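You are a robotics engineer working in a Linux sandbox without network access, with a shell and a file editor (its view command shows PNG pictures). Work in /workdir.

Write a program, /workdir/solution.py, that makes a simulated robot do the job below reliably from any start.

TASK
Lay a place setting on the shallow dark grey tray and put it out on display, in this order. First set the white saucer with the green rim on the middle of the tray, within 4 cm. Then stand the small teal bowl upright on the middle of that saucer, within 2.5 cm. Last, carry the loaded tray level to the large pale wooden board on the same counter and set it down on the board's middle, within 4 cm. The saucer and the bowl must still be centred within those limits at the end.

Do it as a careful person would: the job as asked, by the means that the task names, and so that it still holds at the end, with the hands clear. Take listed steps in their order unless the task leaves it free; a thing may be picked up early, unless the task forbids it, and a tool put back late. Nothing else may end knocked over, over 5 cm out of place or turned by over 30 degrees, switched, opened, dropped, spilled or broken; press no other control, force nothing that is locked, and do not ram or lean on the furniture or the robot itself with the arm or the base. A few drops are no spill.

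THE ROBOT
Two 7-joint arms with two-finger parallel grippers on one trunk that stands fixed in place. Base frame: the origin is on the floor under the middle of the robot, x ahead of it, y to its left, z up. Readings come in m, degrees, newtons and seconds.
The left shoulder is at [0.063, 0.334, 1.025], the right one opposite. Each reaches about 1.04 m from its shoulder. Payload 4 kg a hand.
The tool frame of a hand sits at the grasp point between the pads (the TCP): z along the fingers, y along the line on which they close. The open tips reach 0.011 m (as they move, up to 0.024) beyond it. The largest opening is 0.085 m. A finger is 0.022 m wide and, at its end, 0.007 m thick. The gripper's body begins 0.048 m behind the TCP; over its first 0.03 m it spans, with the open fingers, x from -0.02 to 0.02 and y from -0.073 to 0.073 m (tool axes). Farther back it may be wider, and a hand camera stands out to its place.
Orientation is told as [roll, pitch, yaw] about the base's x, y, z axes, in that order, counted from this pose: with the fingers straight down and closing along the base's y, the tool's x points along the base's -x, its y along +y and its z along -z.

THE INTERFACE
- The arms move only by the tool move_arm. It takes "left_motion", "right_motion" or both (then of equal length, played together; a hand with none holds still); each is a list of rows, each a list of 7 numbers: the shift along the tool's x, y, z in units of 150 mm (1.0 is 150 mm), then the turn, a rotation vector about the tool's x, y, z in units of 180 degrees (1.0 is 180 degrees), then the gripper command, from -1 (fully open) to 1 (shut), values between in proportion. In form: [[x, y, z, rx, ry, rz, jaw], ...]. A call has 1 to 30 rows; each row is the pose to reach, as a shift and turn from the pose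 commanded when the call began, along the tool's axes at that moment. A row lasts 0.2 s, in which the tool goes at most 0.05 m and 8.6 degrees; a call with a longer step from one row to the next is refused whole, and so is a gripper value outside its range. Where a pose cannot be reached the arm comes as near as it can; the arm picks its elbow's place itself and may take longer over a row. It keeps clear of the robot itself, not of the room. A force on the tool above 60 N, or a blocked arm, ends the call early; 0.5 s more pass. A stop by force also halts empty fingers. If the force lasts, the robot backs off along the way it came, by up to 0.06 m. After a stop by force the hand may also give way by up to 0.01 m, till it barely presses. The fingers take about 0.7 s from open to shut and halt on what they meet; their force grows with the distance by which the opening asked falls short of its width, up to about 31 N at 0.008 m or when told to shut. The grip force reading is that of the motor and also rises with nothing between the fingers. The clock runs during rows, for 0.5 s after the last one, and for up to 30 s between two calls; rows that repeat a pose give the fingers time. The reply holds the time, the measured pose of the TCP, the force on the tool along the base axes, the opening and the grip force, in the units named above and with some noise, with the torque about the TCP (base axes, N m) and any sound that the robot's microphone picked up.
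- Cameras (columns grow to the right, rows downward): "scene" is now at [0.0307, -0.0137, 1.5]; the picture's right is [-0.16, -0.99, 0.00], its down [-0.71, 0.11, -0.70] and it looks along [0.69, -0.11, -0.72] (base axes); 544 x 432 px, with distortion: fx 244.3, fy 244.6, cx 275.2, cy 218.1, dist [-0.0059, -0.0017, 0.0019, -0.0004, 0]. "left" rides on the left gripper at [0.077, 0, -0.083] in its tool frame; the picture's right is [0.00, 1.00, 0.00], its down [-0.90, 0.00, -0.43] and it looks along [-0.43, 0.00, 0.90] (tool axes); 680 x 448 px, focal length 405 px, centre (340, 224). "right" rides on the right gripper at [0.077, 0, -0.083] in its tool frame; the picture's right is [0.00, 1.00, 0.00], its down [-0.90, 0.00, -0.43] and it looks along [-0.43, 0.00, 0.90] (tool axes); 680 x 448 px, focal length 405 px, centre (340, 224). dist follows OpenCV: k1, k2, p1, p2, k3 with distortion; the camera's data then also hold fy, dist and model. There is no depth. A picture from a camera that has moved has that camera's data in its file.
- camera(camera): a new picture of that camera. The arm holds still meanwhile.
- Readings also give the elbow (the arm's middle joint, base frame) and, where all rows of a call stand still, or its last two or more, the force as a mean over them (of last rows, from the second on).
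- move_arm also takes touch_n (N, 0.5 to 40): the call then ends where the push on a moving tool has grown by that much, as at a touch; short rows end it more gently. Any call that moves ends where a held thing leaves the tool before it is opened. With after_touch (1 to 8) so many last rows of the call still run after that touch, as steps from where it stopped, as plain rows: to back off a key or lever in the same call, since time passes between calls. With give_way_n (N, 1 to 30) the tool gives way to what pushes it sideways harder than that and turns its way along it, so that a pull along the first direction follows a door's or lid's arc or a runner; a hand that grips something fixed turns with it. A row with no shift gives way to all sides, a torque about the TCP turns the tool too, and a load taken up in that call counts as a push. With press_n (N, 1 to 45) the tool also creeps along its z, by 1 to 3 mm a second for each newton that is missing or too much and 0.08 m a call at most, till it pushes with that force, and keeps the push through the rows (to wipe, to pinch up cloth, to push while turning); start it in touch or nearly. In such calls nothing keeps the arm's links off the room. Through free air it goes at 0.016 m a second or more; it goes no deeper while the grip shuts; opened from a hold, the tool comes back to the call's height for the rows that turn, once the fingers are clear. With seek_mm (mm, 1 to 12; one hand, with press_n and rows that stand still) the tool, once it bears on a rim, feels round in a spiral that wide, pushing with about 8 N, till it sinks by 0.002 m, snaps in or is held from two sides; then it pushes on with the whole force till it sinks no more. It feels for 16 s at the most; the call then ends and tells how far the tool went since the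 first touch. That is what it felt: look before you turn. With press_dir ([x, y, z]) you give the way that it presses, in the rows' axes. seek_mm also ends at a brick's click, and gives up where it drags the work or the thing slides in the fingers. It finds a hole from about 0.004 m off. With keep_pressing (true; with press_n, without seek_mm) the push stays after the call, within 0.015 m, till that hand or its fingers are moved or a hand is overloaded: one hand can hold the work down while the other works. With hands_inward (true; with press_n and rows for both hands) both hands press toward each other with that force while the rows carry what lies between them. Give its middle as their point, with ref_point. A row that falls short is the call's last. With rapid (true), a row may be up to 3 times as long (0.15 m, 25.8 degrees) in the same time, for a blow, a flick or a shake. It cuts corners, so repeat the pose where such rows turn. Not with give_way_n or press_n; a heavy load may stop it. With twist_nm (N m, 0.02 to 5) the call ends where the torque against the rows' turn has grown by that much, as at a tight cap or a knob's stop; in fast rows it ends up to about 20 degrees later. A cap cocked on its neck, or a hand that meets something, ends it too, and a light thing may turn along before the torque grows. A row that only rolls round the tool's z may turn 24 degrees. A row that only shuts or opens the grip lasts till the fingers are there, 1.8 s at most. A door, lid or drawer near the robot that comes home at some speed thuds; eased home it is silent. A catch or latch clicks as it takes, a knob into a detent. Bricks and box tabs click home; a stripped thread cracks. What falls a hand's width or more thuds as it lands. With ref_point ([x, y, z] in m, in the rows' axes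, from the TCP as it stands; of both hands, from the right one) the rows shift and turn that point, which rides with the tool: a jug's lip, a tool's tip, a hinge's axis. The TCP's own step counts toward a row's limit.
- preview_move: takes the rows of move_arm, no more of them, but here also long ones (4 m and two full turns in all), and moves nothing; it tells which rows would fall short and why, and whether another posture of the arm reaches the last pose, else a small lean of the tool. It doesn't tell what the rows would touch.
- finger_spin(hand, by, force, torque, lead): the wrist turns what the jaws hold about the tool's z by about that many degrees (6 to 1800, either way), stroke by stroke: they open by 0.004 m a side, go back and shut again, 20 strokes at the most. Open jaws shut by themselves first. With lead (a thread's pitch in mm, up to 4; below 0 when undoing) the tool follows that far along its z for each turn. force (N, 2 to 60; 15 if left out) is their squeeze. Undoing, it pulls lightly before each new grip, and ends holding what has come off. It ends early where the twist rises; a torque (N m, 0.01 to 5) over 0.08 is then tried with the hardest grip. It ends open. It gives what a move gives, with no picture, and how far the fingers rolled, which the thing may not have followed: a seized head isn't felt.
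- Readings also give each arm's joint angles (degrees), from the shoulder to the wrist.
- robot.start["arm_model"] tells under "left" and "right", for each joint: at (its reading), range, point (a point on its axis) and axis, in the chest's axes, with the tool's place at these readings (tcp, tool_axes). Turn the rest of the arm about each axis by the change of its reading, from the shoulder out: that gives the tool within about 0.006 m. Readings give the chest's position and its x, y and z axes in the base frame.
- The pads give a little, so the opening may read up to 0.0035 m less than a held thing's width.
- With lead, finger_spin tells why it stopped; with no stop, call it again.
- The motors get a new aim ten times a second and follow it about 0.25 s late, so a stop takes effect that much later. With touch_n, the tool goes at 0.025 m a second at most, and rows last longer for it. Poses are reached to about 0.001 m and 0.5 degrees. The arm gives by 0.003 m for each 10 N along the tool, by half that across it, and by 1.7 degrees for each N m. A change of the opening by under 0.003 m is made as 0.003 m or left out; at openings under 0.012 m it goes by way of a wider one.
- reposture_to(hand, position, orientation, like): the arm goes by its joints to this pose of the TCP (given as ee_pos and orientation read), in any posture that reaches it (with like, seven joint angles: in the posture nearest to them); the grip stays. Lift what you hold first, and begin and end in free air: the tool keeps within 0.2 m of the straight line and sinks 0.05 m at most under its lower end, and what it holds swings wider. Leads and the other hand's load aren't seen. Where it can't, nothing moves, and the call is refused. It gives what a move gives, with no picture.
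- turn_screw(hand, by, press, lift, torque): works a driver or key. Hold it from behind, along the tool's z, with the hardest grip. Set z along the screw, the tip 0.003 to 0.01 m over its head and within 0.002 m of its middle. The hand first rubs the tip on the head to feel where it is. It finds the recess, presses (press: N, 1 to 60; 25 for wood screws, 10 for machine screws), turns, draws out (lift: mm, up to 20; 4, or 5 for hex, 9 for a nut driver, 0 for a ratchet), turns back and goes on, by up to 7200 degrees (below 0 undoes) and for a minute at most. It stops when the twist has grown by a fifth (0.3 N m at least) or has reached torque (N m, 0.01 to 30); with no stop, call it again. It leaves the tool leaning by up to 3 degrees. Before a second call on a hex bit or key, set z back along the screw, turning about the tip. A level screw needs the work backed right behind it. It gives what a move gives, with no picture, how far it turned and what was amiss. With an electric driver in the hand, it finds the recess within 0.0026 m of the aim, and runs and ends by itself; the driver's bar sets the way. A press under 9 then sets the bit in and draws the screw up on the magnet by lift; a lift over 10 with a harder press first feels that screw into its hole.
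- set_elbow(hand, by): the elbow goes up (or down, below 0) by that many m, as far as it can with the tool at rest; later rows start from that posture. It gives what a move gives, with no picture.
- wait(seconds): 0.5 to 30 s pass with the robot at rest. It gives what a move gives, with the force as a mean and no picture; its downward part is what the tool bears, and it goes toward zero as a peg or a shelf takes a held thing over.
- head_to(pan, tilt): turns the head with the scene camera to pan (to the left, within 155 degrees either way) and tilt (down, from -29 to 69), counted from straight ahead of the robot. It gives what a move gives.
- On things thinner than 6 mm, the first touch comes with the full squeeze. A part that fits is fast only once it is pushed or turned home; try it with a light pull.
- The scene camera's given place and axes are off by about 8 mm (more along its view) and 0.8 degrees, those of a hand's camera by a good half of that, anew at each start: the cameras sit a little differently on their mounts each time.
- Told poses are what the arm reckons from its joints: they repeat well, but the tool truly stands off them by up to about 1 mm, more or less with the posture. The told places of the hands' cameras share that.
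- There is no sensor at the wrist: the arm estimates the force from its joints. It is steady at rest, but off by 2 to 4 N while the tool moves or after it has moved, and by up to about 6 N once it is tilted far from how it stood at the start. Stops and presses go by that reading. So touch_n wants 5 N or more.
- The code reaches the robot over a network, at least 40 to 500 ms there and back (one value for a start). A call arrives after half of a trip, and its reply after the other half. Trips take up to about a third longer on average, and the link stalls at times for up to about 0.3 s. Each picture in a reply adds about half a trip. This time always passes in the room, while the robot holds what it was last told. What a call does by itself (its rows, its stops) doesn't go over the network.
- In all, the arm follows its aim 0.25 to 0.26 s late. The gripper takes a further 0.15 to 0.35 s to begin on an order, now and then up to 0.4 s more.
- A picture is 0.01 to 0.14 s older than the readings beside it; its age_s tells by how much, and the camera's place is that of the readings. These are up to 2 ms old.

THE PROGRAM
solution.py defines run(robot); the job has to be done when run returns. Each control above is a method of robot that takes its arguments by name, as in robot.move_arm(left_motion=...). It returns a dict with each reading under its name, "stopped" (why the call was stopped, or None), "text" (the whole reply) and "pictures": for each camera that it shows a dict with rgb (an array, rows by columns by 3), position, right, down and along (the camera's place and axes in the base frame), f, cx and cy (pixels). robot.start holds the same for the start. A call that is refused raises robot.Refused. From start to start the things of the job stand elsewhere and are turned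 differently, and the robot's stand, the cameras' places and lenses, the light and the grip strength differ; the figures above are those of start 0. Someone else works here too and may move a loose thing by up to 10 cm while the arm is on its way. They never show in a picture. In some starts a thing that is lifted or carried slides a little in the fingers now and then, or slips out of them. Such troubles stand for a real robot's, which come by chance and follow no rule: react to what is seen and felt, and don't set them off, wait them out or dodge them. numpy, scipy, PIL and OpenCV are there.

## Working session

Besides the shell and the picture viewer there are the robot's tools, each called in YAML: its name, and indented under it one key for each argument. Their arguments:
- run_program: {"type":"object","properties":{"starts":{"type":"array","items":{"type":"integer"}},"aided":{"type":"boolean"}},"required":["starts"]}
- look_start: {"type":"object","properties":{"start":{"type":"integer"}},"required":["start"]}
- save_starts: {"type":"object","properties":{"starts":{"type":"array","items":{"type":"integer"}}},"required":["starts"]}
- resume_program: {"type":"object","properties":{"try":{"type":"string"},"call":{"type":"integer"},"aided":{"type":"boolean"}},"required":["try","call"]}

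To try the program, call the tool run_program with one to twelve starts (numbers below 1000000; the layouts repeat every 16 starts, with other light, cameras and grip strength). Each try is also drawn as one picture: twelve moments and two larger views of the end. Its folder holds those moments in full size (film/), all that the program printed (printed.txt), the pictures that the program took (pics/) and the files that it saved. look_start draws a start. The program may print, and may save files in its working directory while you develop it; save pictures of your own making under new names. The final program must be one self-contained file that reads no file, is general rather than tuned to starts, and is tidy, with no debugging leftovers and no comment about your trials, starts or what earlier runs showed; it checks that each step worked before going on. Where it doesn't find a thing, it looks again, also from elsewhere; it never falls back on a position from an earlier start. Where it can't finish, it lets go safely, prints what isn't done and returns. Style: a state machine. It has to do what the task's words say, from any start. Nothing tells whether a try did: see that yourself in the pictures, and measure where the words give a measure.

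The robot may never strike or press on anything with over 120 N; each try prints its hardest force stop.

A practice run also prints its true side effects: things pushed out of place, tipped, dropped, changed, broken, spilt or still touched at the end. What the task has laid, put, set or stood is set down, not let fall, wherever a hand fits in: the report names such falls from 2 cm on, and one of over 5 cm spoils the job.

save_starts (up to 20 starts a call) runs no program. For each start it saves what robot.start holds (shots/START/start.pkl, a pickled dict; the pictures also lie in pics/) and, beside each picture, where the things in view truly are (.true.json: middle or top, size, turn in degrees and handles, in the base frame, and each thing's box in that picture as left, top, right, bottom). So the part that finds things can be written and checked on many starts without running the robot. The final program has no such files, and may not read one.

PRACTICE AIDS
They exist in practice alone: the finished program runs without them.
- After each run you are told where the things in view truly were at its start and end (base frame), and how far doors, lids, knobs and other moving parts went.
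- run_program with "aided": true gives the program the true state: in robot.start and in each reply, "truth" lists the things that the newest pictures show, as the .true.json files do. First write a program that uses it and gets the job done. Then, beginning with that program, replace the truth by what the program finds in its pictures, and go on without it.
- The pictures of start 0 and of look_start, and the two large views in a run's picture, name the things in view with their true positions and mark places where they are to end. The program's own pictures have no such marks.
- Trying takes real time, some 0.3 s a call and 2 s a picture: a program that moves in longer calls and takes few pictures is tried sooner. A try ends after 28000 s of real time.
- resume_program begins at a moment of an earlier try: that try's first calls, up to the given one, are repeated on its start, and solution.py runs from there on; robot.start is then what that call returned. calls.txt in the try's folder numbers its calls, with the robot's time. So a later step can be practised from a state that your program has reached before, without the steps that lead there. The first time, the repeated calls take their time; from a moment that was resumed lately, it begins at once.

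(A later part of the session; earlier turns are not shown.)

run_program:
  starts: [17,19,20]
  aided: true

```text
start 17: the program ran to its end; ended at 555 s after 316 calls; force stops 0; side effects: none; picture: runs/015_start17/film.png
truly, at the start (base frame, m): saucer middle [0.52, 0.3, 0.999], turned -90.0 degrees; cookie sheet middle [0.61, 0.037, 0.924], turned 176.0 degrees; dip bowl middle [0.768, 0.456, 0.94], turned 41.0 degrees; spare shelf board middle [0.57, -0.36, 0.929], turned 96.0 degrees; scoop cup middle [0.52, 0.3, 0.952], turned -90.0 degrees
truly, at the end (base frame, m): saucer middle [0.575, -0.359, 0.958], turned -95.0 degrees; cookie sheet middle [0.57, -0.36, 0.954], turned 178.0 degrees; dip bowl middle [0.573, -0.352, 0.982], turned 45.0 degrees; spare shelf board middle [0.57, -0.36, 0.929], turned 96.0 degrees; scoop cup middle [0.52, 0.3, 0.952], turned -90.0 degrees
truly, parts that move: cutlery stack top drawer slides from 0 (shut) to 410 (open) mm: 0 at the start, 0 to 0 on the way, 0 at the end; end cabinet drawer slides from 0 (shut) to 410 (open) mm: 0 at the start, 0 to 0 on the way, 0 at the end; slow cooker off button slides from 0 (shut) to 2 (open) mm: -0 at the start, -0 to -0 on the way, -0 at the end; erase button slides from 0 (shut) to 2 (open) mm: -0 at the start, -0 to -0 on the way, -0 at the end; play button slides from 0 (shut) to 2 (open) mm: -0 at the start, -0 to -0 on the way, -0 at the end
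  setback: stopped in row 6 (left hand): the held thing left the tool; the commanded pose is now the measured one
 104.1 s  look_closer
  setback: stopped in row 11 (left hand): the held thing left the tool; the commanded pose is now the measured one
 156.0 s  look_closer
  setback: stopped in row 7 (right hand): the held thing left the tool; the commanded pose is now the measured one
 343.2 s  look_closer
  setback: forced slip
 409.5 s  look_closer
  setback: stopped in row 7 (right hand): the held thing left the tool; the commanded pose is now the measured one
 480.6 s  look_closer
done
cpu 109.1

start 19: the program ran to its end; ended at 133 s after 85 calls; force stops 0; side effects: none; picture: runs/015_start19/film.png
truly, at the start (base frame, m): saucer middle [0.47, 0.3, 0.999], turned -90.0 degrees; cookie sheet middle [0.604, 0.036, 0.924], turned -70.0 degrees; dip bowl middle [0.736, 0.426, 0.94], turned 32.0 degrees; spare shelf board middle [0.575, -0.343, 0.929], turned -93.0 degrees; scoop cup middle [0.47, 0.3, 0.952], turned -90.0 degrees
truly, at the end (base frame, m): saucer middle [0.47, 0.3, 0.999], turned -90.0 degrees; cookie sheet middle [0.604, 0.036, 0.924], turned -70.0 degrees; dip bowl middle [0.736, 0.426, 0.94], turned 32.0 degrees; spare shelf board middle [0.575, -0.343, 0.929], turned -93.0 degrees; scoop cup middle [0.47, 0.3, 0.952], turned -90.0 degrees; cutlery stack top drawer middle [0.572, 0.434, 0.759], slid to 0.0 (shut 0.0, open 0.41)
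truly, parts that move: cutlery stack top drawer slides from 0 (shut) to 410 (open) mm: 0 at the start, 0 to 0 on the way, 0 at the end
  setback: the left hand fell short
  setback: the left hand fell short
  setback: the left hand fell short
  setback: the left hand fell short
  setback: the left hand fell short
  setback: the left hand fell short
  setback: the left hand fell short
  setback: the left hand fell short
  setback: the left hand fell short
  setback: the left hand fell short
  setback: the left hand fell short
  setback: the left hand fell short
  setback: the left hand fell short
  setback: the left hand fell short
  setback: the left hand fell short
  setback: the left hand fell short
  setback: the left hand fell short
NOT DONE: the saucer is not confirmed on the middle of the tray
NOT DONE: the bowl is not confirmed on the middle of the saucer
NOT DONE: the tray is not confirmed on the middle of the board
cpu 2.0

start 20: the program ran to its end; ended at 324 s after 183 calls; force stops 0; side effects: none; picture: runs/015_start20/film.png
truly, at the start (base frame, m): saucer middle [0.42, 0.3, 0.999], turned -90.0 degrees; cookie sheet middle [0.559, -0.033, 0.924], turned 83.0 degrees; dip bowl middle [0.682, 0.451, 0.94], turned -177.0 degrees; spare shelf board middle [0.573, -0.407, 0.929], turned 86.0 degrees; scoop cup middle [0.42, 0.3, 0.952], turned -90.0 degrees
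truly, at the end (base frame, m): saucer middle [0.577, -0.413, 0.958], turned -121.0 degrees; cookie sheet middle [0.575, -0.409, 0.954], turned 62.0 degrees; dip bowl middle [0.576, -0.412, 0.982], turned 164.0 degrees; spare shelf board middle [0.573, -0.407, 0.929], turned 86.0 degrees; scoop cup middle [0.42, 0.3, 0.952], turned -90.0 degrees; slow cooker lid middle [0.615, 0.815, 1.152], turned -90.0 degrees; stoneware crock middle [0.615, 0.815, 1.033], turned -87.0 degrees; slow cooker middle [0.61, 0.815, 1.003], turned -87.0 degrees
truly, parts that move: cutlery stack top drawer slides from 0 (shut) to 410 (open) mm: 0 at the start, 0 to 0 on the way, 0 at the end; end cabinet drawer slides from 0 (shut) to 410 (open) mm: 0 at the start, 0 to 0 on the way, 0 at the end; erase button slides from 0 (shut) to 2 (open) mm: -0 at the start, -0 to -0 on the way, -0 at the end; play button slides from 0 (shut) to 2 (open) mm: -0 at the start, -0 to -0 on the way, -0 at the end; slow cooker off button slides from 0 (shut) to 2 (open) mm: -0 at the start, -0 to -0 on the way, -0 at the end
  setback: forced slip
 200.7 s  look_closer
done
cpu 57.9
```

```bash
cd /workdir/dev; wc -l *.py; cat build.sh; cat p1_base.py p2_arms.py
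```

```text
   18 drift.py
    6 e1.py
   21 e2.py
   29 e3.py
   20 e4.py
   31 e5.py
   10 e6.py
   12 e7.py
   10 geo.py
   22 kin.py
   74 lib0.py
   17 logs.py
    8 mont.py
   19 off.py
  143 p1_base.py
   89 p2_arms.py
  328 p3_plan.py
   14 p4_stub.py
  149 p4a_view.py
  280 p4b_find.py
  305 p5_job.py
   23 plantest.py
   72 spy.py
   22 t1.py
   14 t2.py
   31 t3.py
   43 t4.py
   13 t5.py
   20 x1.py
 1843 total
cd /workdir/dev; cat p1_base.py p2_arms.py p3_plan.py p4a_view.py p4b_find.py p5_job.py spy.py $1 > ../solution.py; python3 -c "import ast;ast.parse(open('/workdir/solution.py').read())"
"""Lay a saucer and a bowl on a tray, then carry the tray to a wooden board.

A state machine: LOOK finds the things with both arms drawn aside and chooses the first step
that is not done. Every step plans its grip, checks it with the hand cameras, acts, and goes
back to LOOK, so that one check covers misplaced, moved and slipped things alike.

Poses are 4 x 4 matrices in the base frame. A thing's pose is the middle of its foot, z up.
"""
from dataclasses import dataclass
from itertools import combinations, product

import cv2
import numpy as np
from scipy.ndimage import gaussian_filter1d
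from scipy.optimize import least_squares, linprog
from scipy.spatial.transform import Rotation

# The kitchen (m). Depths count from the counter's front edge, which is measured.
COUNTER_Z = 0.914
COUNTER_DEPTH = 0.61
CABINET_DEPTH, CABINET_Z = 0.32, 1.335

# The things (m).
SAUCER_RADIUS, SAUCER_HEIGHT = 0.0765, 0.0205
BOWL_RADIUS, BOWL_HEIGHT = 0.0585, 0.051
CUP_RADIUS, CUP_HEIGHT = 0.036, 0.075
TRAY_HALF, TRAY_HEIGHT = np.array([0.115, 0.165]), 0.020
BOARD_HALF, BOARD_HEIGHT = np.array([0.18, 0.21]), 0.030
TRAY_FLOOR, SAUCER_WELL = 0.004, 0.008

# The robot (m).
HANDS = ("left", "right")
CAMERAS = ("scene", *HANDS)
SIDE = {"left": 1, "right": -1}
SHOULDER = np.array([0.063, 0.334, 1.025])
UPPER_ARM, FOREARM, WRIST_TO_TCP = 0.421, 0.314, 0.3095
FULL_OPENING, FINGER_REACH, FINGER_HALF_WIDTH = 0.085, 0.0248, 0.011
FINGERS_DOWN = np.diag([-1.0, 1.0, -1.0])
UP = np.array([0.0, 0.0, 1.0])


class Setback(Exception):
    """A step went wrong; looking again and retrying may still get it done."""


# ---------------------------------------------------------------------------------- geometry

def unit(v):
    return np.asarray(v, float) / np.linalg.norm(v)


def heading(degrees):
    return np.array([np.cos(np.radians(degrees)), np.sin(np.radians(degrees)), 0.0])


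def turn(axis, degrees):
    return Rotation.from_rotvec(unit(axis) * np.radians(degrees)).as_matrix()


def pose(position, axes=np.eye(3)):
    result = np.eye(4)
    result[:3, :3], result[:3, 3] = axes, position
    return result


def level_pose(x, y, z, yaw=0.0):
    return pose([x, y, z], turn(UP, yaw))


def tool_pose(position, roll, pitch, yaw):
    """The pose of a tool whose orientation is told as the robot tells it."""
    turned = Rotation.from_euler("xyz", [roll, pitch, yaw], degrees=True)
    return pose(position, turned.as_matrix() @ FINGERS_DOWN)


def moved(start, shift):
    return pose(start[:3, 3] + shift, start[:3, :3])


def raised(start, height):
    return moved(start, UP * height)


def backed(tool, distance):
    return moved(tool, -distance * tool[:3, 2])


def placed(frame, points):
    return points @ frame[:3, :3].T + frame[:3, 3]


def local(frame, points):
    return (points - frame[:3, 3]) @ frame[:3, :3]


def rotvec(a, b):
    return Rotation.from_matrix(a[:3, :3].T @ b[:3, :3]).as_rotvec()


def angle_between(a, b):
    return np.degrees(np.linalg.norm(rotvec(a, b)))


def distance(a, b):
    return np.linalg.norm(a[:3, 3] - b[:3, 3])


def offset(a, b):
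    """The level distance between two poses."""
    return np.linalg.norm(a[:2, 3] - b[:2, 3])


def yaw_of(frame):
    return np.degrees(np.arctan2(frame[1, 0], frame[0, 0]))


def tilt_of(frame):
    return np.degrees(np.arccos(np.clip(frame[2, 2], -1, 1)))


def blend(a, b, share):
    axes = a[:3, :3] @ Rotation.from_rotvec(rotvec(a, b) * share).as_matrix()
    return pose(a[:3, 3] + (b[:3, 3] - a[:3, 3]) * share, axes)


def steps_needed(a, b, step, swing):
    return max(1, int(np.ceil(max(distance(a, b) / step, angle_between(a, b) / swing))))


def densified(keys, step=0.04, swing=15.0):
    poses = [keys[0]]
    for a, b in zip(keys, keys[1:]):
        count = steps_needed(a, b, step, swing)
        poses += [blend(a, b, (k + 1) / count) for k in range(count)]
    return poses


def eased(count):
    """Shares of a way in equal times, starting and ending softly (peak speed 1.5 x the mean)."""
    t = np.arange(1, count + 1) / count
    return t * t * (3 - 2 * t)


# -------------------------------------------------------------------------------------- arms

class Arms:
    """Moves the hands through base-frame poses and keeps the newest readings."""

    MAX_ROWS = 30
    RESTING = [0, -22, 33, 98, 4, 66, 13]

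    def __init__(self, robot):
        self.robot = robot
        self.readings = robot.start
        self.aim = {hand: self.measured(hand) for hand in HANDS}
        self.opening = {hand: FULL_OPENING for hand in HANDS}

    def measured(self, hand):
        return tool_pose(self.readings[f"{hand}_ee_pos"], *self.readings[f"{hand}_orientation"])

    def gap(self, hand):
        return self.readings[f"{hand}_finger_gap"]

    def holds(self, hand):
        """Whether the shut fingers have a rim between them."""
        return self.opening[hand] == 0 and 0.0012 < self.gap(hand) < 0.02

    def rows(self, hand, poses):
        aim, jaw = self.aim[hand], 1 - 2 * self.opening[hand] / FULL_OPENING
        return [[*(local(aim, p[:3, 3]) / 0.15).tolist(), *(rotvec(aim, p) / np.pi).tolist(), jaw]
                for p in poses]

    def can_follow(self, routes):
        """Whether the hands reach all of their key poses (equally many a hand) in order."""
        motions = {f"{hand}_motion": self.rows(hand, keys) for hand, keys in routes.items()}
        try:
            return "fall short" not in self.robot.preview_move(**motions)["text"]
        except self.robot.Refused:
            return False

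    def play(self, paths, **options):
        """Runs a pose per row for each hand; returns why that was stopped, or None."""
        length = len(next(iter(paths.values())))
        for first in range(0, length, self.MAX_ROWS):
            part = {hand: path[first:first + self.MAX_ROWS] for hand, path in paths.items()}
            motions = {f"{hand}_motion": self.rows(hand, poses) for hand, poses in part.items()}
            self.readings = self.robot.move_arm(**motions, **options)
            stopped = self.readings["stopped"]
            for hand, poses in part.items():
                actual = self.measured(hand)
                if distance(actual, poses[-1]) > 0.015 or angle_between(actual, poses[-1]) > 5:
                    stopped = stopped or f"the {hand} hand fell short"
            for hand, poses in part.items():
                self.aim[hand] = self.measured(hand) if stopped else poses[-1]
            if stopped:
                return stopped
        return None

    def glide(self, routes, step=0.04, swing=7.0, **options):
        """Goes straight from key pose to key pose, by at most step (m) and swing (deg) a row."""
        paths = {hand: [self.aim[hand]] for hand in routes}
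        for keys in zip(*routes.values()):
            ends = {hand: (paths[hand][-1], key) for hand, key in zip(routes, keys)}
            count = max(steps_needed(a, b, step, swing) for a, b in ends.values())
            for hand, (a, b) in ends.items():
                paths[hand] += [blend(a, b, (k + 1) / count) for k in range(count)]
        return self.play({hand: path[1:] + path[-1:] for hand, path in paths.items()}, **options)

    def go(self, routes, **options):
        """Like glide, for moves that have to arrive."""
        stopped = self.glide(routes, **options)
        if stopped:
            raise Setback(stopped)

    def rest(self, hand):
        """Brings an arm that is high and clear to its parked pose and its resting posture."""
        if np.abs(np.subtract(self.readings[f"{hand}_joint angles"], self.RESTING)).max() > 20:
            target = parked(hand)
            angles = Rotation.from_matrix(target[:3, :3] @ FINGERS_DOWN).as_euler("xyz", degrees=True)
            self.readings = self.robot.reposture_to(hand=hand, position=target[:3, 3].tolist(),
                                                    orientation=angles.tolist(), like=self.RESTING)
            self.aim[hand] = self.measured(hand)

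    def turn_head(self, pan, tilt):
        self.readings = self.robot.head_to(pan=pan, tilt=tilt)

    def set_fingers(self, hands, opening):
        for hand in hands:
            self.opening[hand] = opening
        self.play({hand: [self.aim[hand]] * 3 for hand in hands})
```

```bash
cd /workdir/dev; cat p5_job.py
```

```text
# ----------------------------------------------------------------------------- state machine

class Job:
    """The states of the job. Each state's method returns the name of the next state."""

    MAX_ROUNDS = 16
    # What is laid on what, the limit of the task, and the offset above which it is redone (m).
    STEPS = (("saucer", "tray", 0.04, 0.028), ("bowl", "saucer", 0.025, 0.015),
             ("tray", "board", 0.04, 0.025))
    # Where the hands look from: x, the y between them, and the pitch and yaw of the left one.
    TURNED_VIEWS = ((0.44, 0.17, 0, 0), (0.50, 0.17, 20, 90))
    FORWARD_VIEWS = ((0.47, 0.17, 25, 180), (0.57, 0.17, 45, 180), (0.52, -0.17, 35, 180))

    def __init__(self, robot):
        self.robot, self.arms, self.room = robot, Arms(robot), Room()
        self.eyes = Eyes(robot, self.arms, self.room)
        self.rounds = self.closer_looks = 0
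        self.undone = [name for name, *_ in self.STEPS]
        self.name = self.plan = self.held = self.put = None

    def run(self):
        state = "set_up"
        while state != "end":
            print(f"{self.arms.readings['t']:6.1f} s  {state}")
            try:
                state = getattr(self, state)()
            except (Setback, self.robot.Refused) as trouble:
                print(f"  setback: {trouble}")
                state = "end" if state == "let_go" else "let_go"
        for name, base, *_ in self.STEPS:
            if name in self.undone:
                print(f"NOT DONE: the {name} is not confirmed on the middle of the {base}")
        if not self.undone:
            print("done")

    # Looking and choosing.

    def set_up(self):
        """Calibrates the cameras on the counter's pattern and finds the things."""
        self.arms.turn_head(-5, 45)
        views = self.sweep(self.TURNED_VIEWS + self.FORWARD_VIEWS, 0.0)
        self.arms.go({hand: [parked(hand)] for hand in HANDS})
        self.park()
        views.append(self.eyes.view("scene"))
        self.eyes.calibrate(views)
        return "look_closer" if self.eyes.survey(views) else "choose"

    def sweep(self, stations, aside):
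        views = []
        for x, y, pitch, yaw in stations:
            axes = {hand: turn([0, 1, 0], -pitch) @ turn(UP, yaw * SIDE[hand]) @ FINGERS_DOWN for hand in HANDS}
            self.arms.go({hand: [pose([x, y + aside + 0.18 * SIDE[hand], 1.145], axes[hand])] for hand in HANDS})
            views += [self.eyes.view(hand) for hand in HANDS]
        return views

    def look(self):
        """The scene camera alone will do as long as the faint tray is where it is expected."""
        self.park()
        expected = self.room["tray"]
        missing = self.eyes.survey([self.eyes.view("scene")])
        return "look_closer" if missing or distance(self.room["tray"], expected) > 0.01 else "choose"

    def look_closer(self):
        """Looks with the hands too, from other places each time."""
        self.park()
        views = self.sweep(self.FORWARD_VIEWS, (0.0, 0.06, -0.06)[self.closer_looks % 3])
        self.closer_looks += 1
        self.park()
        missing = self.eyes.survey(views + [self.eyes.view("scene")])
        if missing:
            raise Setback(f"not found: {', '.join(missing)}")
        return "choose"

    def choose(self):
        self.rounds += 1
        to_do, self.undone = [], []
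        for name, base, limit, wanted in self.STEPS:
            miss = self.miss(name, base)
            print(f"  {name} on the {base}: " + (f"{miss * 1000:.0f} mm off" if miss < np.inf else "no"))
            if miss > limit:
                self.undone.append(name)
            if miss > (wanted if self.rounds <= self.MAX_ROUNDS // 2 else limit):
                to_do.append(name)
        if "saucer" in to_do and "saucer" not in self.undone and self.miss("bowl", "saucer") < np.inf:
            to_do.remove("saucer")
        if not to_do or self.rounds > self.MAX_ROUNDS:
            return "end"
        self.name = to_do[0]
        return "take_tray" if self.name == "tray" else "take_dish"

    def miss(self, name, base):
        """How far a thing is from the middle of its base; infinite if it doesn't rest flat on it."""
        x, y, z = local(self.room[base], self.room[name][:3, 3])
        flat = self.room[name][:3, 2] @ self.room[base][:3, 2] > np.cos(np.radians(8))
        return np.hypot(x, y) if abs(z - BEDS[base]) < 0.006 and flat and np.hypot(x, y) < 0.15 else np.inf

    def displacement(self, name, hands):
        """Looks at a thing again: how far it is from where it was; infinite if it isn't seen."""
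        gone = self.eyes.relocate(name, [self.eyes.view(camera) for camera in ("scene", *hands)])
        return np.inf if gone is None else gone

    # Moving empty hands.

    def travel(self, targets):
        routes = {}
        for hand, target in targets.items():
            choices = free_routes(self.room, hand, self.arms.aim[hand], target, self.arms.opening[hand])
            routes[hand] = next((r for r in choices if self.arms.can_follow({hand: r})), None)
            if routes[hand] is None:
                raise Setback(f"no free way for the {hand} hand")
        self.arms.go(routes)

    def park(self):
        away = {hand: parked(hand) for hand in HANDS if distance(self.arms.aim[hand], parked(hand)) > 0.02}
        if away:
            self.travel(away)
        for hand in HANDS:
            self.arms.rest(hand)

    def close_in(self, name, grips, opening):
        """Brings open fingers around a thing's rim, looking on the way; False if it has moved."""
        def key(index):
            return {hand: [approach_keys(self.room[name] @ grip)[index]] for hand, grip in grips.items()}

        self.arms.opening.update({hand: opening for hand in grips})
        self.travel({hand: keys[0] for hand, keys in key(0).items()})
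        if self.displacement(name, grips) > 0.02:
            return False
        self.arms.go(key(1), step=0.02, touch_n=12)
        if self.displacement(name, grips) > 0.012:
            self.arms.go({hand: [raised(self.arms.aim[hand], 0.06)] for hand in grips})
            return False
        before, at = key(1), key(2)
        stopped = self.arms.glide({hand: before[hand] + at[hand] for hand in grips}, step=0.005, touch_n=7)
        if stopped and any(distance(self.arms.aim[hand], at[hand][0]) > 0.005 for hand in grips):
            raise Setback(f"the fingers met something on the way to the {name}")
        return True

    def pinch(self, hands):
        self.arms.set_fingers(hands, 0)
        self.check_hold(hands)

    def check_hold(self, hands):
        if not all(self.arms.holds(hand) for hand in hands):
            raise Setback(f"the {self.name} is not in the fingers")

    def back_off(self, hands):
        keys = {hand: approach_keys(self.arms.aim[hand]) for hand in hands}
        self.arms.glide({hand: [keys[hand][1]] for hand in hands}, step=0.012)
        self.arms.glide({hand: [keys[hand][0]] for hand in hands}, step=0.025)

    # The saucer and the bowl.

    def take_dish(self):
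        name, room = self.name, self.room
        for plan in transfers(room, name)[:12]:
            take = room[name] @ plan.take
            put = put_choices(room, name, plan.hand, take, plan.puts)[0]
            if self.arms.can_follow({plan.hand: [*approach_keys(take), raised(put, HOVER[name]), put]}):
                break
        else:
            raise Setback(f"no grip for the {name}")
        self.plan, hand = plan, plan.hand
        if not self.close_in(name, {hand: plan.take}, take_opening(room, name)):
            print(f"  the {name} is not where it was")
            return "look_closer"
        self.pinch([hand])
        self.held, lift = np.linalg.inv(plan.take), 0.04
        if name == "saucer":
            self.held = np.linalg.inv(rim_grip(0, SAUCER_RADIUS, 0.020, 23, 0.022, np.sign(plan.take[2, 1])))
            lift = 0.022 if is_perched(room[name]) else HOVER[name]
        self.arms.go({hand: [raised(self.arms.aim[hand], lift)]}, step=0.008)
        self.check_hold([hand])
        return "carry_dish"

    def carry_dish(self):
        name, hand = self.name, self.plan.hand
        base = "tray" if name == "saucer" else "saucer"
        for _ in range(4):
            start, goal = self.arms.aim[hand], dish_goal(self.room, name)
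            for put in put_choices(self.room, name, hand, start, self.plan.puts)[:6]:
                keys = dish_route(self.room, name, hand, start, raised(put, HOVER[name]), self.held)
                if keys and self.arms.can_follow({hand: keys + [put]}):
                    break
            else:
                raise Setback(f"no way to the {base}")
            self.arms.go({hand: keys}, step=0.02, swing=4)
            self.check_hold([hand])
            self.room.things[name] = self.arms.aim[hand] @ self.held
            gone = self.displacement(base, [hand])
            if gone < 0.015:
                self.put = moved(put, dish_goal(self.room, name)[:3, 3] - goal[:3, 3])
                return "lay_saucer" if name == "saucer" else "stand_bowl"
            print(f"  the {base} is not where it was")
            self.arms.go({hand: [raised(self.arms.aim[hand], 0.02)]}, step=0.01)
            for thing in ("tray", "saucer")[:1 + (name == "bowl")]:
                self.displacement(thing, [hand])
        raise Setback(f"the {base} isn't found")

    def lay_saucer(self):
        """Touches down with the far edge, then lets the near rim ride down on the lower finger."""
        hand = self.plan.hand
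        self.arms.go({hand: [raised(self.put, HOVER["saucer"])]}, step=0.01)
        self.arms.glide({hand: [raised(self.put, 0.028)]}, step=0.005, touch_n=9)
        self.arms.set_fingers([hand], LEAVE_OPENING["saucer"])
        self.arms.glide({hand: [self.put]}, step=0.004, touch_n=6)
        return "leave_dish"

    def stand_bowl(self):
        hand = self.plan.hand
        self.arms.go({hand: [raised(self.put, HOVER["bowl"])]}, step=0.01)
        self.arms.glide({hand: [raised(self.put, -0.004)]}, step=0.003, touch_n=5)
        self.arms.set_fingers([hand], LEAVE_OPENING["bowl"])
        return "leave_dish"

    def leave_dish(self):
        self.room.things[self.name] = dish_goal(self.room, self.name)
        self.back_off([self.plan.hand])
        return "look"

    # The tray.

    def take_tray(self):
        for plan in hauls(self.room)[:12]:
            way = densified(tray_keys(self.room, plan.yaw), step=0.15)
            routes = {hand: approach_keys(way[0] @ grip) + [p @ grip for p in way[1:]]
                      for hand, grip in plan.grips.items()}
            if self.arms.can_follow(routes):
                break
        else:
            raise Setback("no grip for the tray")
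        self.plan = plan
        if not self.close_in("tray", plan.grips, TAKE_OPENING["tray"]):
            print("  the tray is not where it was")
            return "look_closer"
        self.pinch(HANDS)
        self.held = {hand: np.linalg.inv(self.room["tray"]) @ self.arms.aim[hand] for hand in HANDS}
        self.move_tray(tray_keys(self.room, plan.yaw)[1], step=0.008)
        return "carry_tray"

    def move_tray(self, end, step):
        start = self.room["tray"]
        way = [blend(start, end, s) for s in eased(int(1.5 * steps_needed(start, end, step, 4)) + 1)]
        stopped = self.arms.play({hand: [p @ grip for p in way + [end]] for hand, grip in self.held.items()})
        self.follow_tray()
        if stopped:
            raise Setback(stopped)
        self.check_hold(HANDS)

    def follow_tray(self):
        """Moves the tray and its load in the room to where the hands have taken them."""
        now = blend(*(self.arms.aim[hand] @ np.linalg.inv(grip) for hand, grip in self.held.items()), 0.5)
        change = now @ np.linalg.inv(self.room["tray"])
        self.room.things.update({name: change @ self.room[name] for name in ("tray", "saucer", "bowl")})

    def carry_tray(self):
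        for _ in range(4):
            over, down = tray_keys(self.room, self.plan.yaw)[2:]
            if not self.arms.can_follow({h: [over @ grip, down @ grip] for h, grip in self.held.items()}):
                raise Setback("the board is out of reach with this grip")
            self.move_tray(over, step=0.028)
            if self.displacement("board", HANDS) < 0.012:
                return "lower_tray"
            print("  the board is not where it was")
        raise Setback("the board isn't found")

    def lower_tray(self):
        """Lowers both hands till a touch, then a hand that is still high by itself."""
        down = raised(tray_keys(self.room, self.plan.yaw)[3], -0.002)
        ends = {hand: down @ grip for hand, grip in self.held.items()}
        self.arms.glide({hand: [end] for hand, end in ends.items()}, step=0.003, touch_n=7)
        for hand, end in ends.items():
            if self.arms.aim[hand][2, 3] > end[2, 3] + 0.005:
                self.arms.glide({hand: [end]}, step=0.002, touch_n=5)
        self.follow_tray()
        self.arms.set_fingers(HANDS, LEAVE_OPENING["tray"])
        self.back_off(HANDS)
        return "look"

    # Trouble.

    def let_go(self):
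        """Sets down whatever is held, opens, and brings the hands up clear of the things."""
        self.rounds += 1
        holding = [hand for hand in HANDS if self.arms.holds(hand)]
        shut = [hand for hand in HANDS if self.arms.opening[hand] == 0]
        if holding:
            self.sink(holding, 0.15)
        if shut:
            self.arms.set_fingers(shut, LEAVE_OPENING[self.name])
        if holding and self.name == "saucer":
            self.sink(holding, 0.03)
        low = [hand for hand in HANDS if self.arms.aim[hand][2, 3] < COUNTER_Z + 0.16]
        if low:
            self.back_off(low)
        if self.rounds > self.MAX_ROUNDS:
            return "end"
        return "set_up" if self.room.front is None else "look_closer"

    def sink(self, hands, depth):
        self.arms.glide({hand: [raised(self.arms.aim[hand], -depth)] for hand in hands}, step=0.004, touch_n=6)


def run(robot):
    Job(robot).run()
```

```bash
cd /workdir/dev; cat p3_plan.py
```

```text
# ---------------------------------------------------------------------------------- planning

def hand_spheres(opening):
    """Spheres (x, y, z, radius) in the tool frame that cover hand, camera and wrist."""
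    half = opening / 2
    tip = FINGER_REACH - 0.014 * (opening / FULL_OPENING) ** 3
    finger = [(0.0075, half + 0.0035, tip - 0.0035, 0.0035), (0.006, half + 0.005, tip - 0.02, 0.005),
              (0.005, half + 0.009, tip - 0.037, 0.009), (0.007, half + 0.026, tip - 0.05, 0.007),
              (0.007, 0.041 + 0.6 * half, -0.045 - 0.4 * half, 0.008),
              (0.007, 0.055 + 0.2 * half, -0.063 - 0.55 * half, 0.008)]
    spheres = [(sx * x, sy * y, z, r) for x, y, z, r in finger for sx in (1, -1) for sy in (1, -1)]
    spheres += [(0, 0, -0.055, 0.02), (0, 0, -0.085, 0.037), (0, 0, -0.115, 0.04)]
    spheres += [(0, 0, z, 0.048) for z in (-0.15, -0.19, -0.23, -0.27)]
    spheres += [(0, 0, -WRIST_TO_TCP, 0.062), (0.082, 0, -0.097, 0.028),
                (0.056, 0.03, -0.15, 0.024), (0.056, -0.03, -0.15, 0.024)]
    return np.array(spheres)


def elbow_of(hand, wrist):
    """Where the elbow is when it stands highest."""
    shoulder = SHOULDER * [1, SIDE[hand], 1]
    span = min(np.linalg.norm(wrist - shoulder), UPPER_ARM + FOREARM)
    along = unit(wrist - shoulder)
    ahead = (UPPER_ARM ** 2 - FOREARM ** 2 + span ** 2) / (2 * span)
    aside = np.sqrt(max(UPPER_ARM ** 2 - ahead ** 2, 0))
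    return shoulder + ahead * along + aside * unit(UP - along * along[2])


def strain(hand, tool):
    """A cost that grows as a tool pose nears the limits of the arm; infinite beyond them."""
    wrist = backed(tool, WRIST_TO_TCP)[:3, 3]
    stretch = wrist - SHOULDER * [1, SIDE[hand], 1]
    span = np.linalg.norm(stretch)
    if not 0.28 < span < 0.725 or np.hypot(*wrist[:2]) < 0.16:
        return np.inf
    forearm, across = unit(wrist - elbow_of(hand, wrist)), unit(np.cross(UP, stretch))
    wrist_turn = np.column_stack([np.cross(across, forearm), across, forearm]).T @ tool[:3, :3]
    bend = np.degrees(np.arccos(np.clip(wrist_turn[2, 2], -1, 1)))
    twist = np.degrees(np.arctan2(wrist_turn[0, 1] - wrist_turn[1, 0],
                                  -wrist_turn[0, 0] - wrist_turn[1, 1]))
    excess = [(span - 0.62) / 0.07, (0.42 - span) / 0.08, (bend - 80) / 25, (abs(twist) - 60) / 60,
              (0.26 - wrist[0]) / 0.15]
    return float(np.sum(np.maximum(excess, 0) ** 2))


def box(frame, half, height):
    """The distance function of a box that stands on a pose."""
    def gap(points):
        beyond = np.abs(local(frame, points) - UP * height / 2) - [*half, height / 2]
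        return np.linalg.norm(np.maximum(beyond, 0), axis=-1) + np.minimum(beyond.max(-1), 0)
    return gap


def drum(frame, radius, height):
    """The distance function of a cylinder that stands on a pose."""
    def gap(points):
        p = local(frame, points)
        beyond = np.stack([np.hypot(p[..., 0], p[..., 1]) - radius,
                           np.abs(p[..., 2] - height / 2) - height / 2], -1)
        return np.linalg.norm(np.maximum(beyond, 0), axis=-1) + np.minimum(beyond.max(-1), 0)
    return gap


def pan(frame):
    """The distance function of the tray: a box less its hollow."""
    outside = box(frame, TRAY_HALF, TRAY_HEIGHT)
    hollow = box(frame @ pose(UP * TRAY_FLOOR), TRAY_HALF - 0.009, 1.0)
    return lambda points: np.maximum(outside(points), -hollow(points))


SOLIDS = {
    "saucer": lambda frame: drum(frame, SAUCER_RADIUS, SAUCER_HEIGHT),
    "bowl": lambda frame: drum(frame, BOWL_RADIUS + 0.002, BOWL_HEIGHT),
    "cup": lambda frame: drum(frame, CUP_RADIUS, CUP_HEIGHT),
    "tray": pan,
    "board": lambda frame: box(frame, BOARD_HALF, BOARD_HEIGHT),
}


class Room:
    """The furniture and the things as last seen."""

    def __init__(self):
        self.front = None
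        self.things = {}

    def __getitem__(self, name):
        return self.things[name]

    def obstacles(self, without=()):
        """Pairs of a distance function and the clearance that is wanted from it."""
        def block(near, far, right, left, low, high):
            middle = [self.front + (near + far) / 2, (right + left) / 2, low]
            return box(pose(middle), [(far - near) / 2, (left - right) / 2], high - low)

        counter = block(0, 1, -2, 2, 0, COUNTER_Z)
        cabinets = block(CABINET_DEPTH, 1, -2, 2, CABINET_Z, 3)
        wall = block(COUNTER_DEPTH, 1, -2, 2, 0, 3)
        cooker_corner = block(0.15, 1, 0.58, 2, 0, COUNTER_Z + 0.22)
        phone_corner = block(0.41, 1, -2, -0.55, 0, COUNTER_Z + 0.18)
        fixed = [(counter, 0.008)] + [(b, 0.04) for b in (cabinets, wall, cooker_corner, phone_corner)]
        return fixed + [(SOLIDS[name](frame), 0.04 if name == "cup" else 0.015)
                        for name, frame in self.things.items() if name not in without]


def crowding(spheres, poses, obstacles):
    """A cost for spheres that come close to obstacles at these poses; infinite at a collision."""
    centres = np.stack([placed(p, spheres[:, :3]) for p in poses])
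    cost = 0.0
    for gap, wanted in obstacles:
        least = (gap(centres) - spheres[:, 3]).min()
        if least < -0.002:
            return np.inf
        cost += 6 * max(0.0, 1 - least / wanted) ** 2
    return cost


def hand_cost(hand, poses, opening, obstacles):
    cost = max(strain(hand, p) for p in poses)
    return cost + crowding(hand_spheres(opening), poses, obstacles) if cost < np.inf else cost


def rim_grip(azimuth, radius, height, dip, depth, side, lean=0.0):
    """The tool pose, in a thing's frame, that pinches its wall.

    The rim lies at this radius and height, and azimuth points from there to the middle. The wall
    falls inward by dip; the pads reach depth down it, leaning within its plane. side tells which
    way round the hand is.
    """
    inward = heading(azimuth)
    down = inward * np.cos(np.radians(dip)) - UP * np.sin(np.radians(dip))
    normal = np.cross(down, np.cross(UP, inward))
    axes = turn(normal, lean) @ np.column_stack([np.cross(side * normal, down), side * normal, down])
    pad = FINGER_REACH - depth / 2
    corner = depth / 2 * np.cos(np.radians(lean)) + FINGER_HALF_WIDTH * abs(np.sin(np.radians(lean)))
    return pose(UP * height - inward * radius + down * (depth - corner) - axes[:, 2] * pad, axes)


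def laying_grip(azimuth, side):
    """The steep tool pose at a saucer's rim that clears the surface on which it lies."""
    axes = rim_grip(azimuth, 0, 0, 50, 0, side)[:3, :3]
    return pose(UP * 0.0335 - heading(azimuth) * 0.075, axes)


@dataclass
class Transfer:
    """How one hand moves a dish, by tool poses in the dish's frame."""
    hand: str
    take: np.ndarray
    puts: list
    cost: float


@dataclass
class Haul:
    """How both hands move the tray: tool poses in its frame, and its yaw on the board."""
    grips: dict
    yaw: float
    cost: float


STANDOFF = 0.05
TAKE_OPENING = {"saucer": 0.030, "bowl": 0.038, "tray": 0.028}
SCOOP_OPENING = 0.018
LEAVE_OPENING = {"saucer": SCOOP_OPENING, "bowl": 0.022, "tray": 0.022}
HOVER = {"saucer": 0.075, "bowl": 0.03}
AZIMUTHS = range(0, 360, 15)


def parked(hand):
    return tool_pose([0.34, 0.56 * SIDE[hand], 1.22], 0, 35, 180 + 20 * SIDE[hand])


def approach_keys(tool):
    """The poses by which a hand comes to a grip: above, before and at it."""
    before = backed(tool, STANDOFF)
    return [raised(before, max(0.03, COUNTER_Z + 0.17 - before[2, 3])), before, tool]


def free_routes(room, hand, start, end, opening):
    """Collision-free key poses for an empty hand from start to end, best first."""
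    obstacles, routes = room.obstacles(), []
    for back, lift in product((0, 0.08, 0.16), (0, 0.06, 0.12)):
        keys = [moved(blend(start, end, share), [-back, 0, lift]) for share in (0.25, 0.75)] + [end]
        poses = densified([start] + keys)[1:]
        cost = crowding(hand_spheres(opening), poses, obstacles) + 12 * (back + lift)
        routes.append((cost + min(5, max(strain(hand, key) for key in keys[:2])), keys))
    return [keys for cost, keys in sorted(routes, key=lambda route: route[0]) if cost < np.inf]


def is_perched(saucer):
    return saucer[2, 3] > COUNTER_Z + CUP_HEIGHT - 0.02


def take_opening(room, name):
    lying = name == "saucer" and not is_perched(room[name])
    return SCOOP_OPENING if lying else TAKE_OPENING[name]


def dish_goal(room, name):
    frame, height = (room["tray"], TRAY_FLOOR) if name == "saucer" else (room["saucer"], SAUCER_WELL)
    return pose(placed(frame, UP * height))


def dish_styles(room, name):
    """Pairs of grip lists, one grip per azimuth: for taking the dish and for putting it down."""
    for side in (1, -1):
        if name == "saucer":
            lying = [laying_grip(a, side) for a in AZIMUTHS]
            perched = [rim_grip(a, SAUCER_RADIUS, 0.020, 23, 0.022, side) for a in AZIMUTHS]
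            yield perched if is_perched(room[name]) else lying, lying
        else:
            for lean in (0, 20, 40):
                grips = [rim_grip(a, BOWL_RADIUS - 0.0015, BOWL_HEIGHT, 72, 0.027, side, side * lean)
                         for a in AZIMUTHS]
                yield grips, grips


def put_costs(room, name, hand, puts):
    obstacles, goal = room.obstacles(without=[name, "saucer"]), dish_goal(room, name)
    return np.array([hand_cost(hand, approach_keys(goal @ put), LEAVE_OPENING[name], obstacles)
                     for put in puts])


def swing_costs(tool, grips):
    cosines = (np.einsum("ij,kij->k", tool[:3, :3], np.array(grips)[:, :3, :3]) - 1) / 2
    swings = np.degrees(np.arccos(np.clip(cosines, -1, 1)))
    return np.where(swings < 125, (swings / 70) ** 2, np.inf)


def put_choices(room, name, hand, tool, puts):
    """Tool poses that put the dish down on its goal, best first, for a hand that is at tool."""
    costs = put_costs(room, name, hand, puts) + swing_costs(tool, puts)
    return [dish_goal(room, name) @ puts[k] for k in np.argsort(costs) if costs[k] < np.inf]


def transfers(room, name):
    """Ways to move a dish to its goal, best first."""
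    obstacles, opening, found = room.obstacles(without=[name]), take_opening(room, name), []
    for hand, (takes, puts) in product(HANDS, dish_styles(room, name)):
        at_goal = put_costs(room, name, hand, puts)
        for take in takes:
            tool = room[name] @ take
            cost = (at_goal + swing_costs(tool, puts)).min()
            if cost < np.inf:
                cost += hand_cost(hand, approach_keys(tool), opening, obstacles)
            if cost < np.inf:
                found.append(Transfer(hand, take, puts, cost))
    return sorted(found, key=lambda plan: plan.cost)


def dish_route(room, name, hand, start, end, held):
    """Key poses from a lifted dish to its hover, as low as the things in between allow, or None.

    held is the dish's pose in the tool frame.
    """
    radius, height = (SAUCER_RADIUS, SAUCER_HEIGHT) if name == "saucer" else (BOWL_RADIUS, BOWL_HEIGHT)
    profile = ((radius, height), (0.8 * radius, 0.4 * height), (0.6 * radius, 0), (0.3 * radius, 0))
    shell = np.array([heading(a) * r + UP * z for a in range(0, 360, 20) for r, z in profile])
    shell = np.column_stack([placed(held, shell), np.zeros(len(shell))])
    obstacles = room.obstacles(without=[name])
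    for_dish = [(gap, min(wanted, 0.02)) for gap, wanted in obstacles]
    way = end[:3, 3] - start[:3, 3]
    across = np.cross(UP, way) / max(np.hypot(*way[:2]), 0.01)
    routes = []
    for aside, lift in product((0, 0.06, -0.06, 0.12, -0.12), (0, 0.025, 0.05, 0.08)):
        first = pose(start[:3, 3] + 0.45 * way + across * aside, blend(start, end, 0.15)[:3, :3])
        second = pose(start[:3, 3] + 0.8 * way + across * aside / 2, blend(start, end, 0.8)[:3, :3])
        first[2, 3], second[2, 3] = max(start[2, 3], end[2, 3]) + lift, end[2, 3] + lift
        keys = [raised(start, lift), first, second, end]
        poses = densified([start] + keys, step=0.02)[1:]
        cost = hand_cost(hand, poses, 0.004, obstacles) + crowding(shell, poses, for_dish)
        routes.append((cost + 4 * abs(aside) + 25 * lift, keys))
    cost, keys = min(routes, key=lambda route: route[0])
    return keys if cost < np.inf else None


CARRY_Z = COUNTER_Z + BOARD_HEIGHT + 0.016


def tray_keys(room, yaw):
    """The tray's poses on its way: where it is, lifted, over the board and on it."""
    tray, (x, y) = room["tray"], room["board"][:2, 3]
    return [tray, level_pose(*tray[:2, 3], CARRY_Z, yaw_of(tray)), level_pose(x, y, CARRY_Z, yaw),
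            level_pose(x, y, COUNTER_Z + BOARD_HEIGHT, yaw)]


def hauls(room):
    """Ways to carry the tray by two opposite walls, best first."""
    tray = room["tray"]
    around = room.obstacles(without=["tray", "saucer", "bowl"])
    load = [(SOLIDS[name](room[name]), 0.012) for name in ("saucer", "bowl")]
    edge = np.array([[*(TRAY_HALF * np.clip(heading(a)[:2] * 1.5, -1, 1)), TRAY_HEIGHT, 0]
                     for a in range(0, 360, 10)])
    found = []
    for swing in range(-75, 76, 15):
        yaw = yaw_of(tray) + swing
        keys = tray_keys(room, yaw)
        way = densified(keys, step=0.1, swing=20)
        askew = abs((yaw - yaw_of(room["board"]) + 45) % 90 - 45)
        common = crowding(edge, densified(keys)[1:], around[1:]) + (swing / 45) ** 2 + (askew / 45) ** 2
        for wall, slide in product(range(0, 360, 90), (0, 0.035, -0.035)):
            grips, cost = {}, common + 12 * abs(slide)
            for hand, azimuth in zip(HANDS, (wall, wall + 180)):
                if cost < np.inf:
                    part, grips[hand] = best_tray_grip(hand, azimuth, slide, way, around, load)
                    cost += part
            if cost < np.inf and all((p @ grips["left"])[1, 3] > (p @ grips["right"])[1, 3] for p in keys):
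                found.append(Haul(grips, yaw, cost))
    return sorted(found, key=lambda plan: plan.cost)


def best_tray_grip(hand, azimuth, slide, way, around, load):
    """The cost and the pose of the best lean for one hand at one wall, over the tray's whole way."""
    radius = TRAY_HALF[azimuth // 90 % 2] - 0.0015
    options = []
    for side, lean in product((1, -1), (10, 25, 40, 55)):
        grip = rim_grip(azimuth, radius, TRAY_HEIGHT, 90, 0.0145, side, side * lean)
        grip = moved(grip, slide * heading(azimuth + 90))
        coming = approach_keys(way[0] @ grip)
        poses = coming + [p @ grip for p in way[1:]] + approach_keys(way[-1] @ grip)[:2]
        cost = hand_cost(hand, poses, TAKE_OPENING["tray"], around) + (lean / 70) ** 2
        if cost < np.inf:
            cost += crowding(hand_spheres(TAKE_OPENING["tray"]), densified(coming[1:], step=0.015), load)
        options.append((cost, grip))
    return min(options, key=lambda option: option[0])
```

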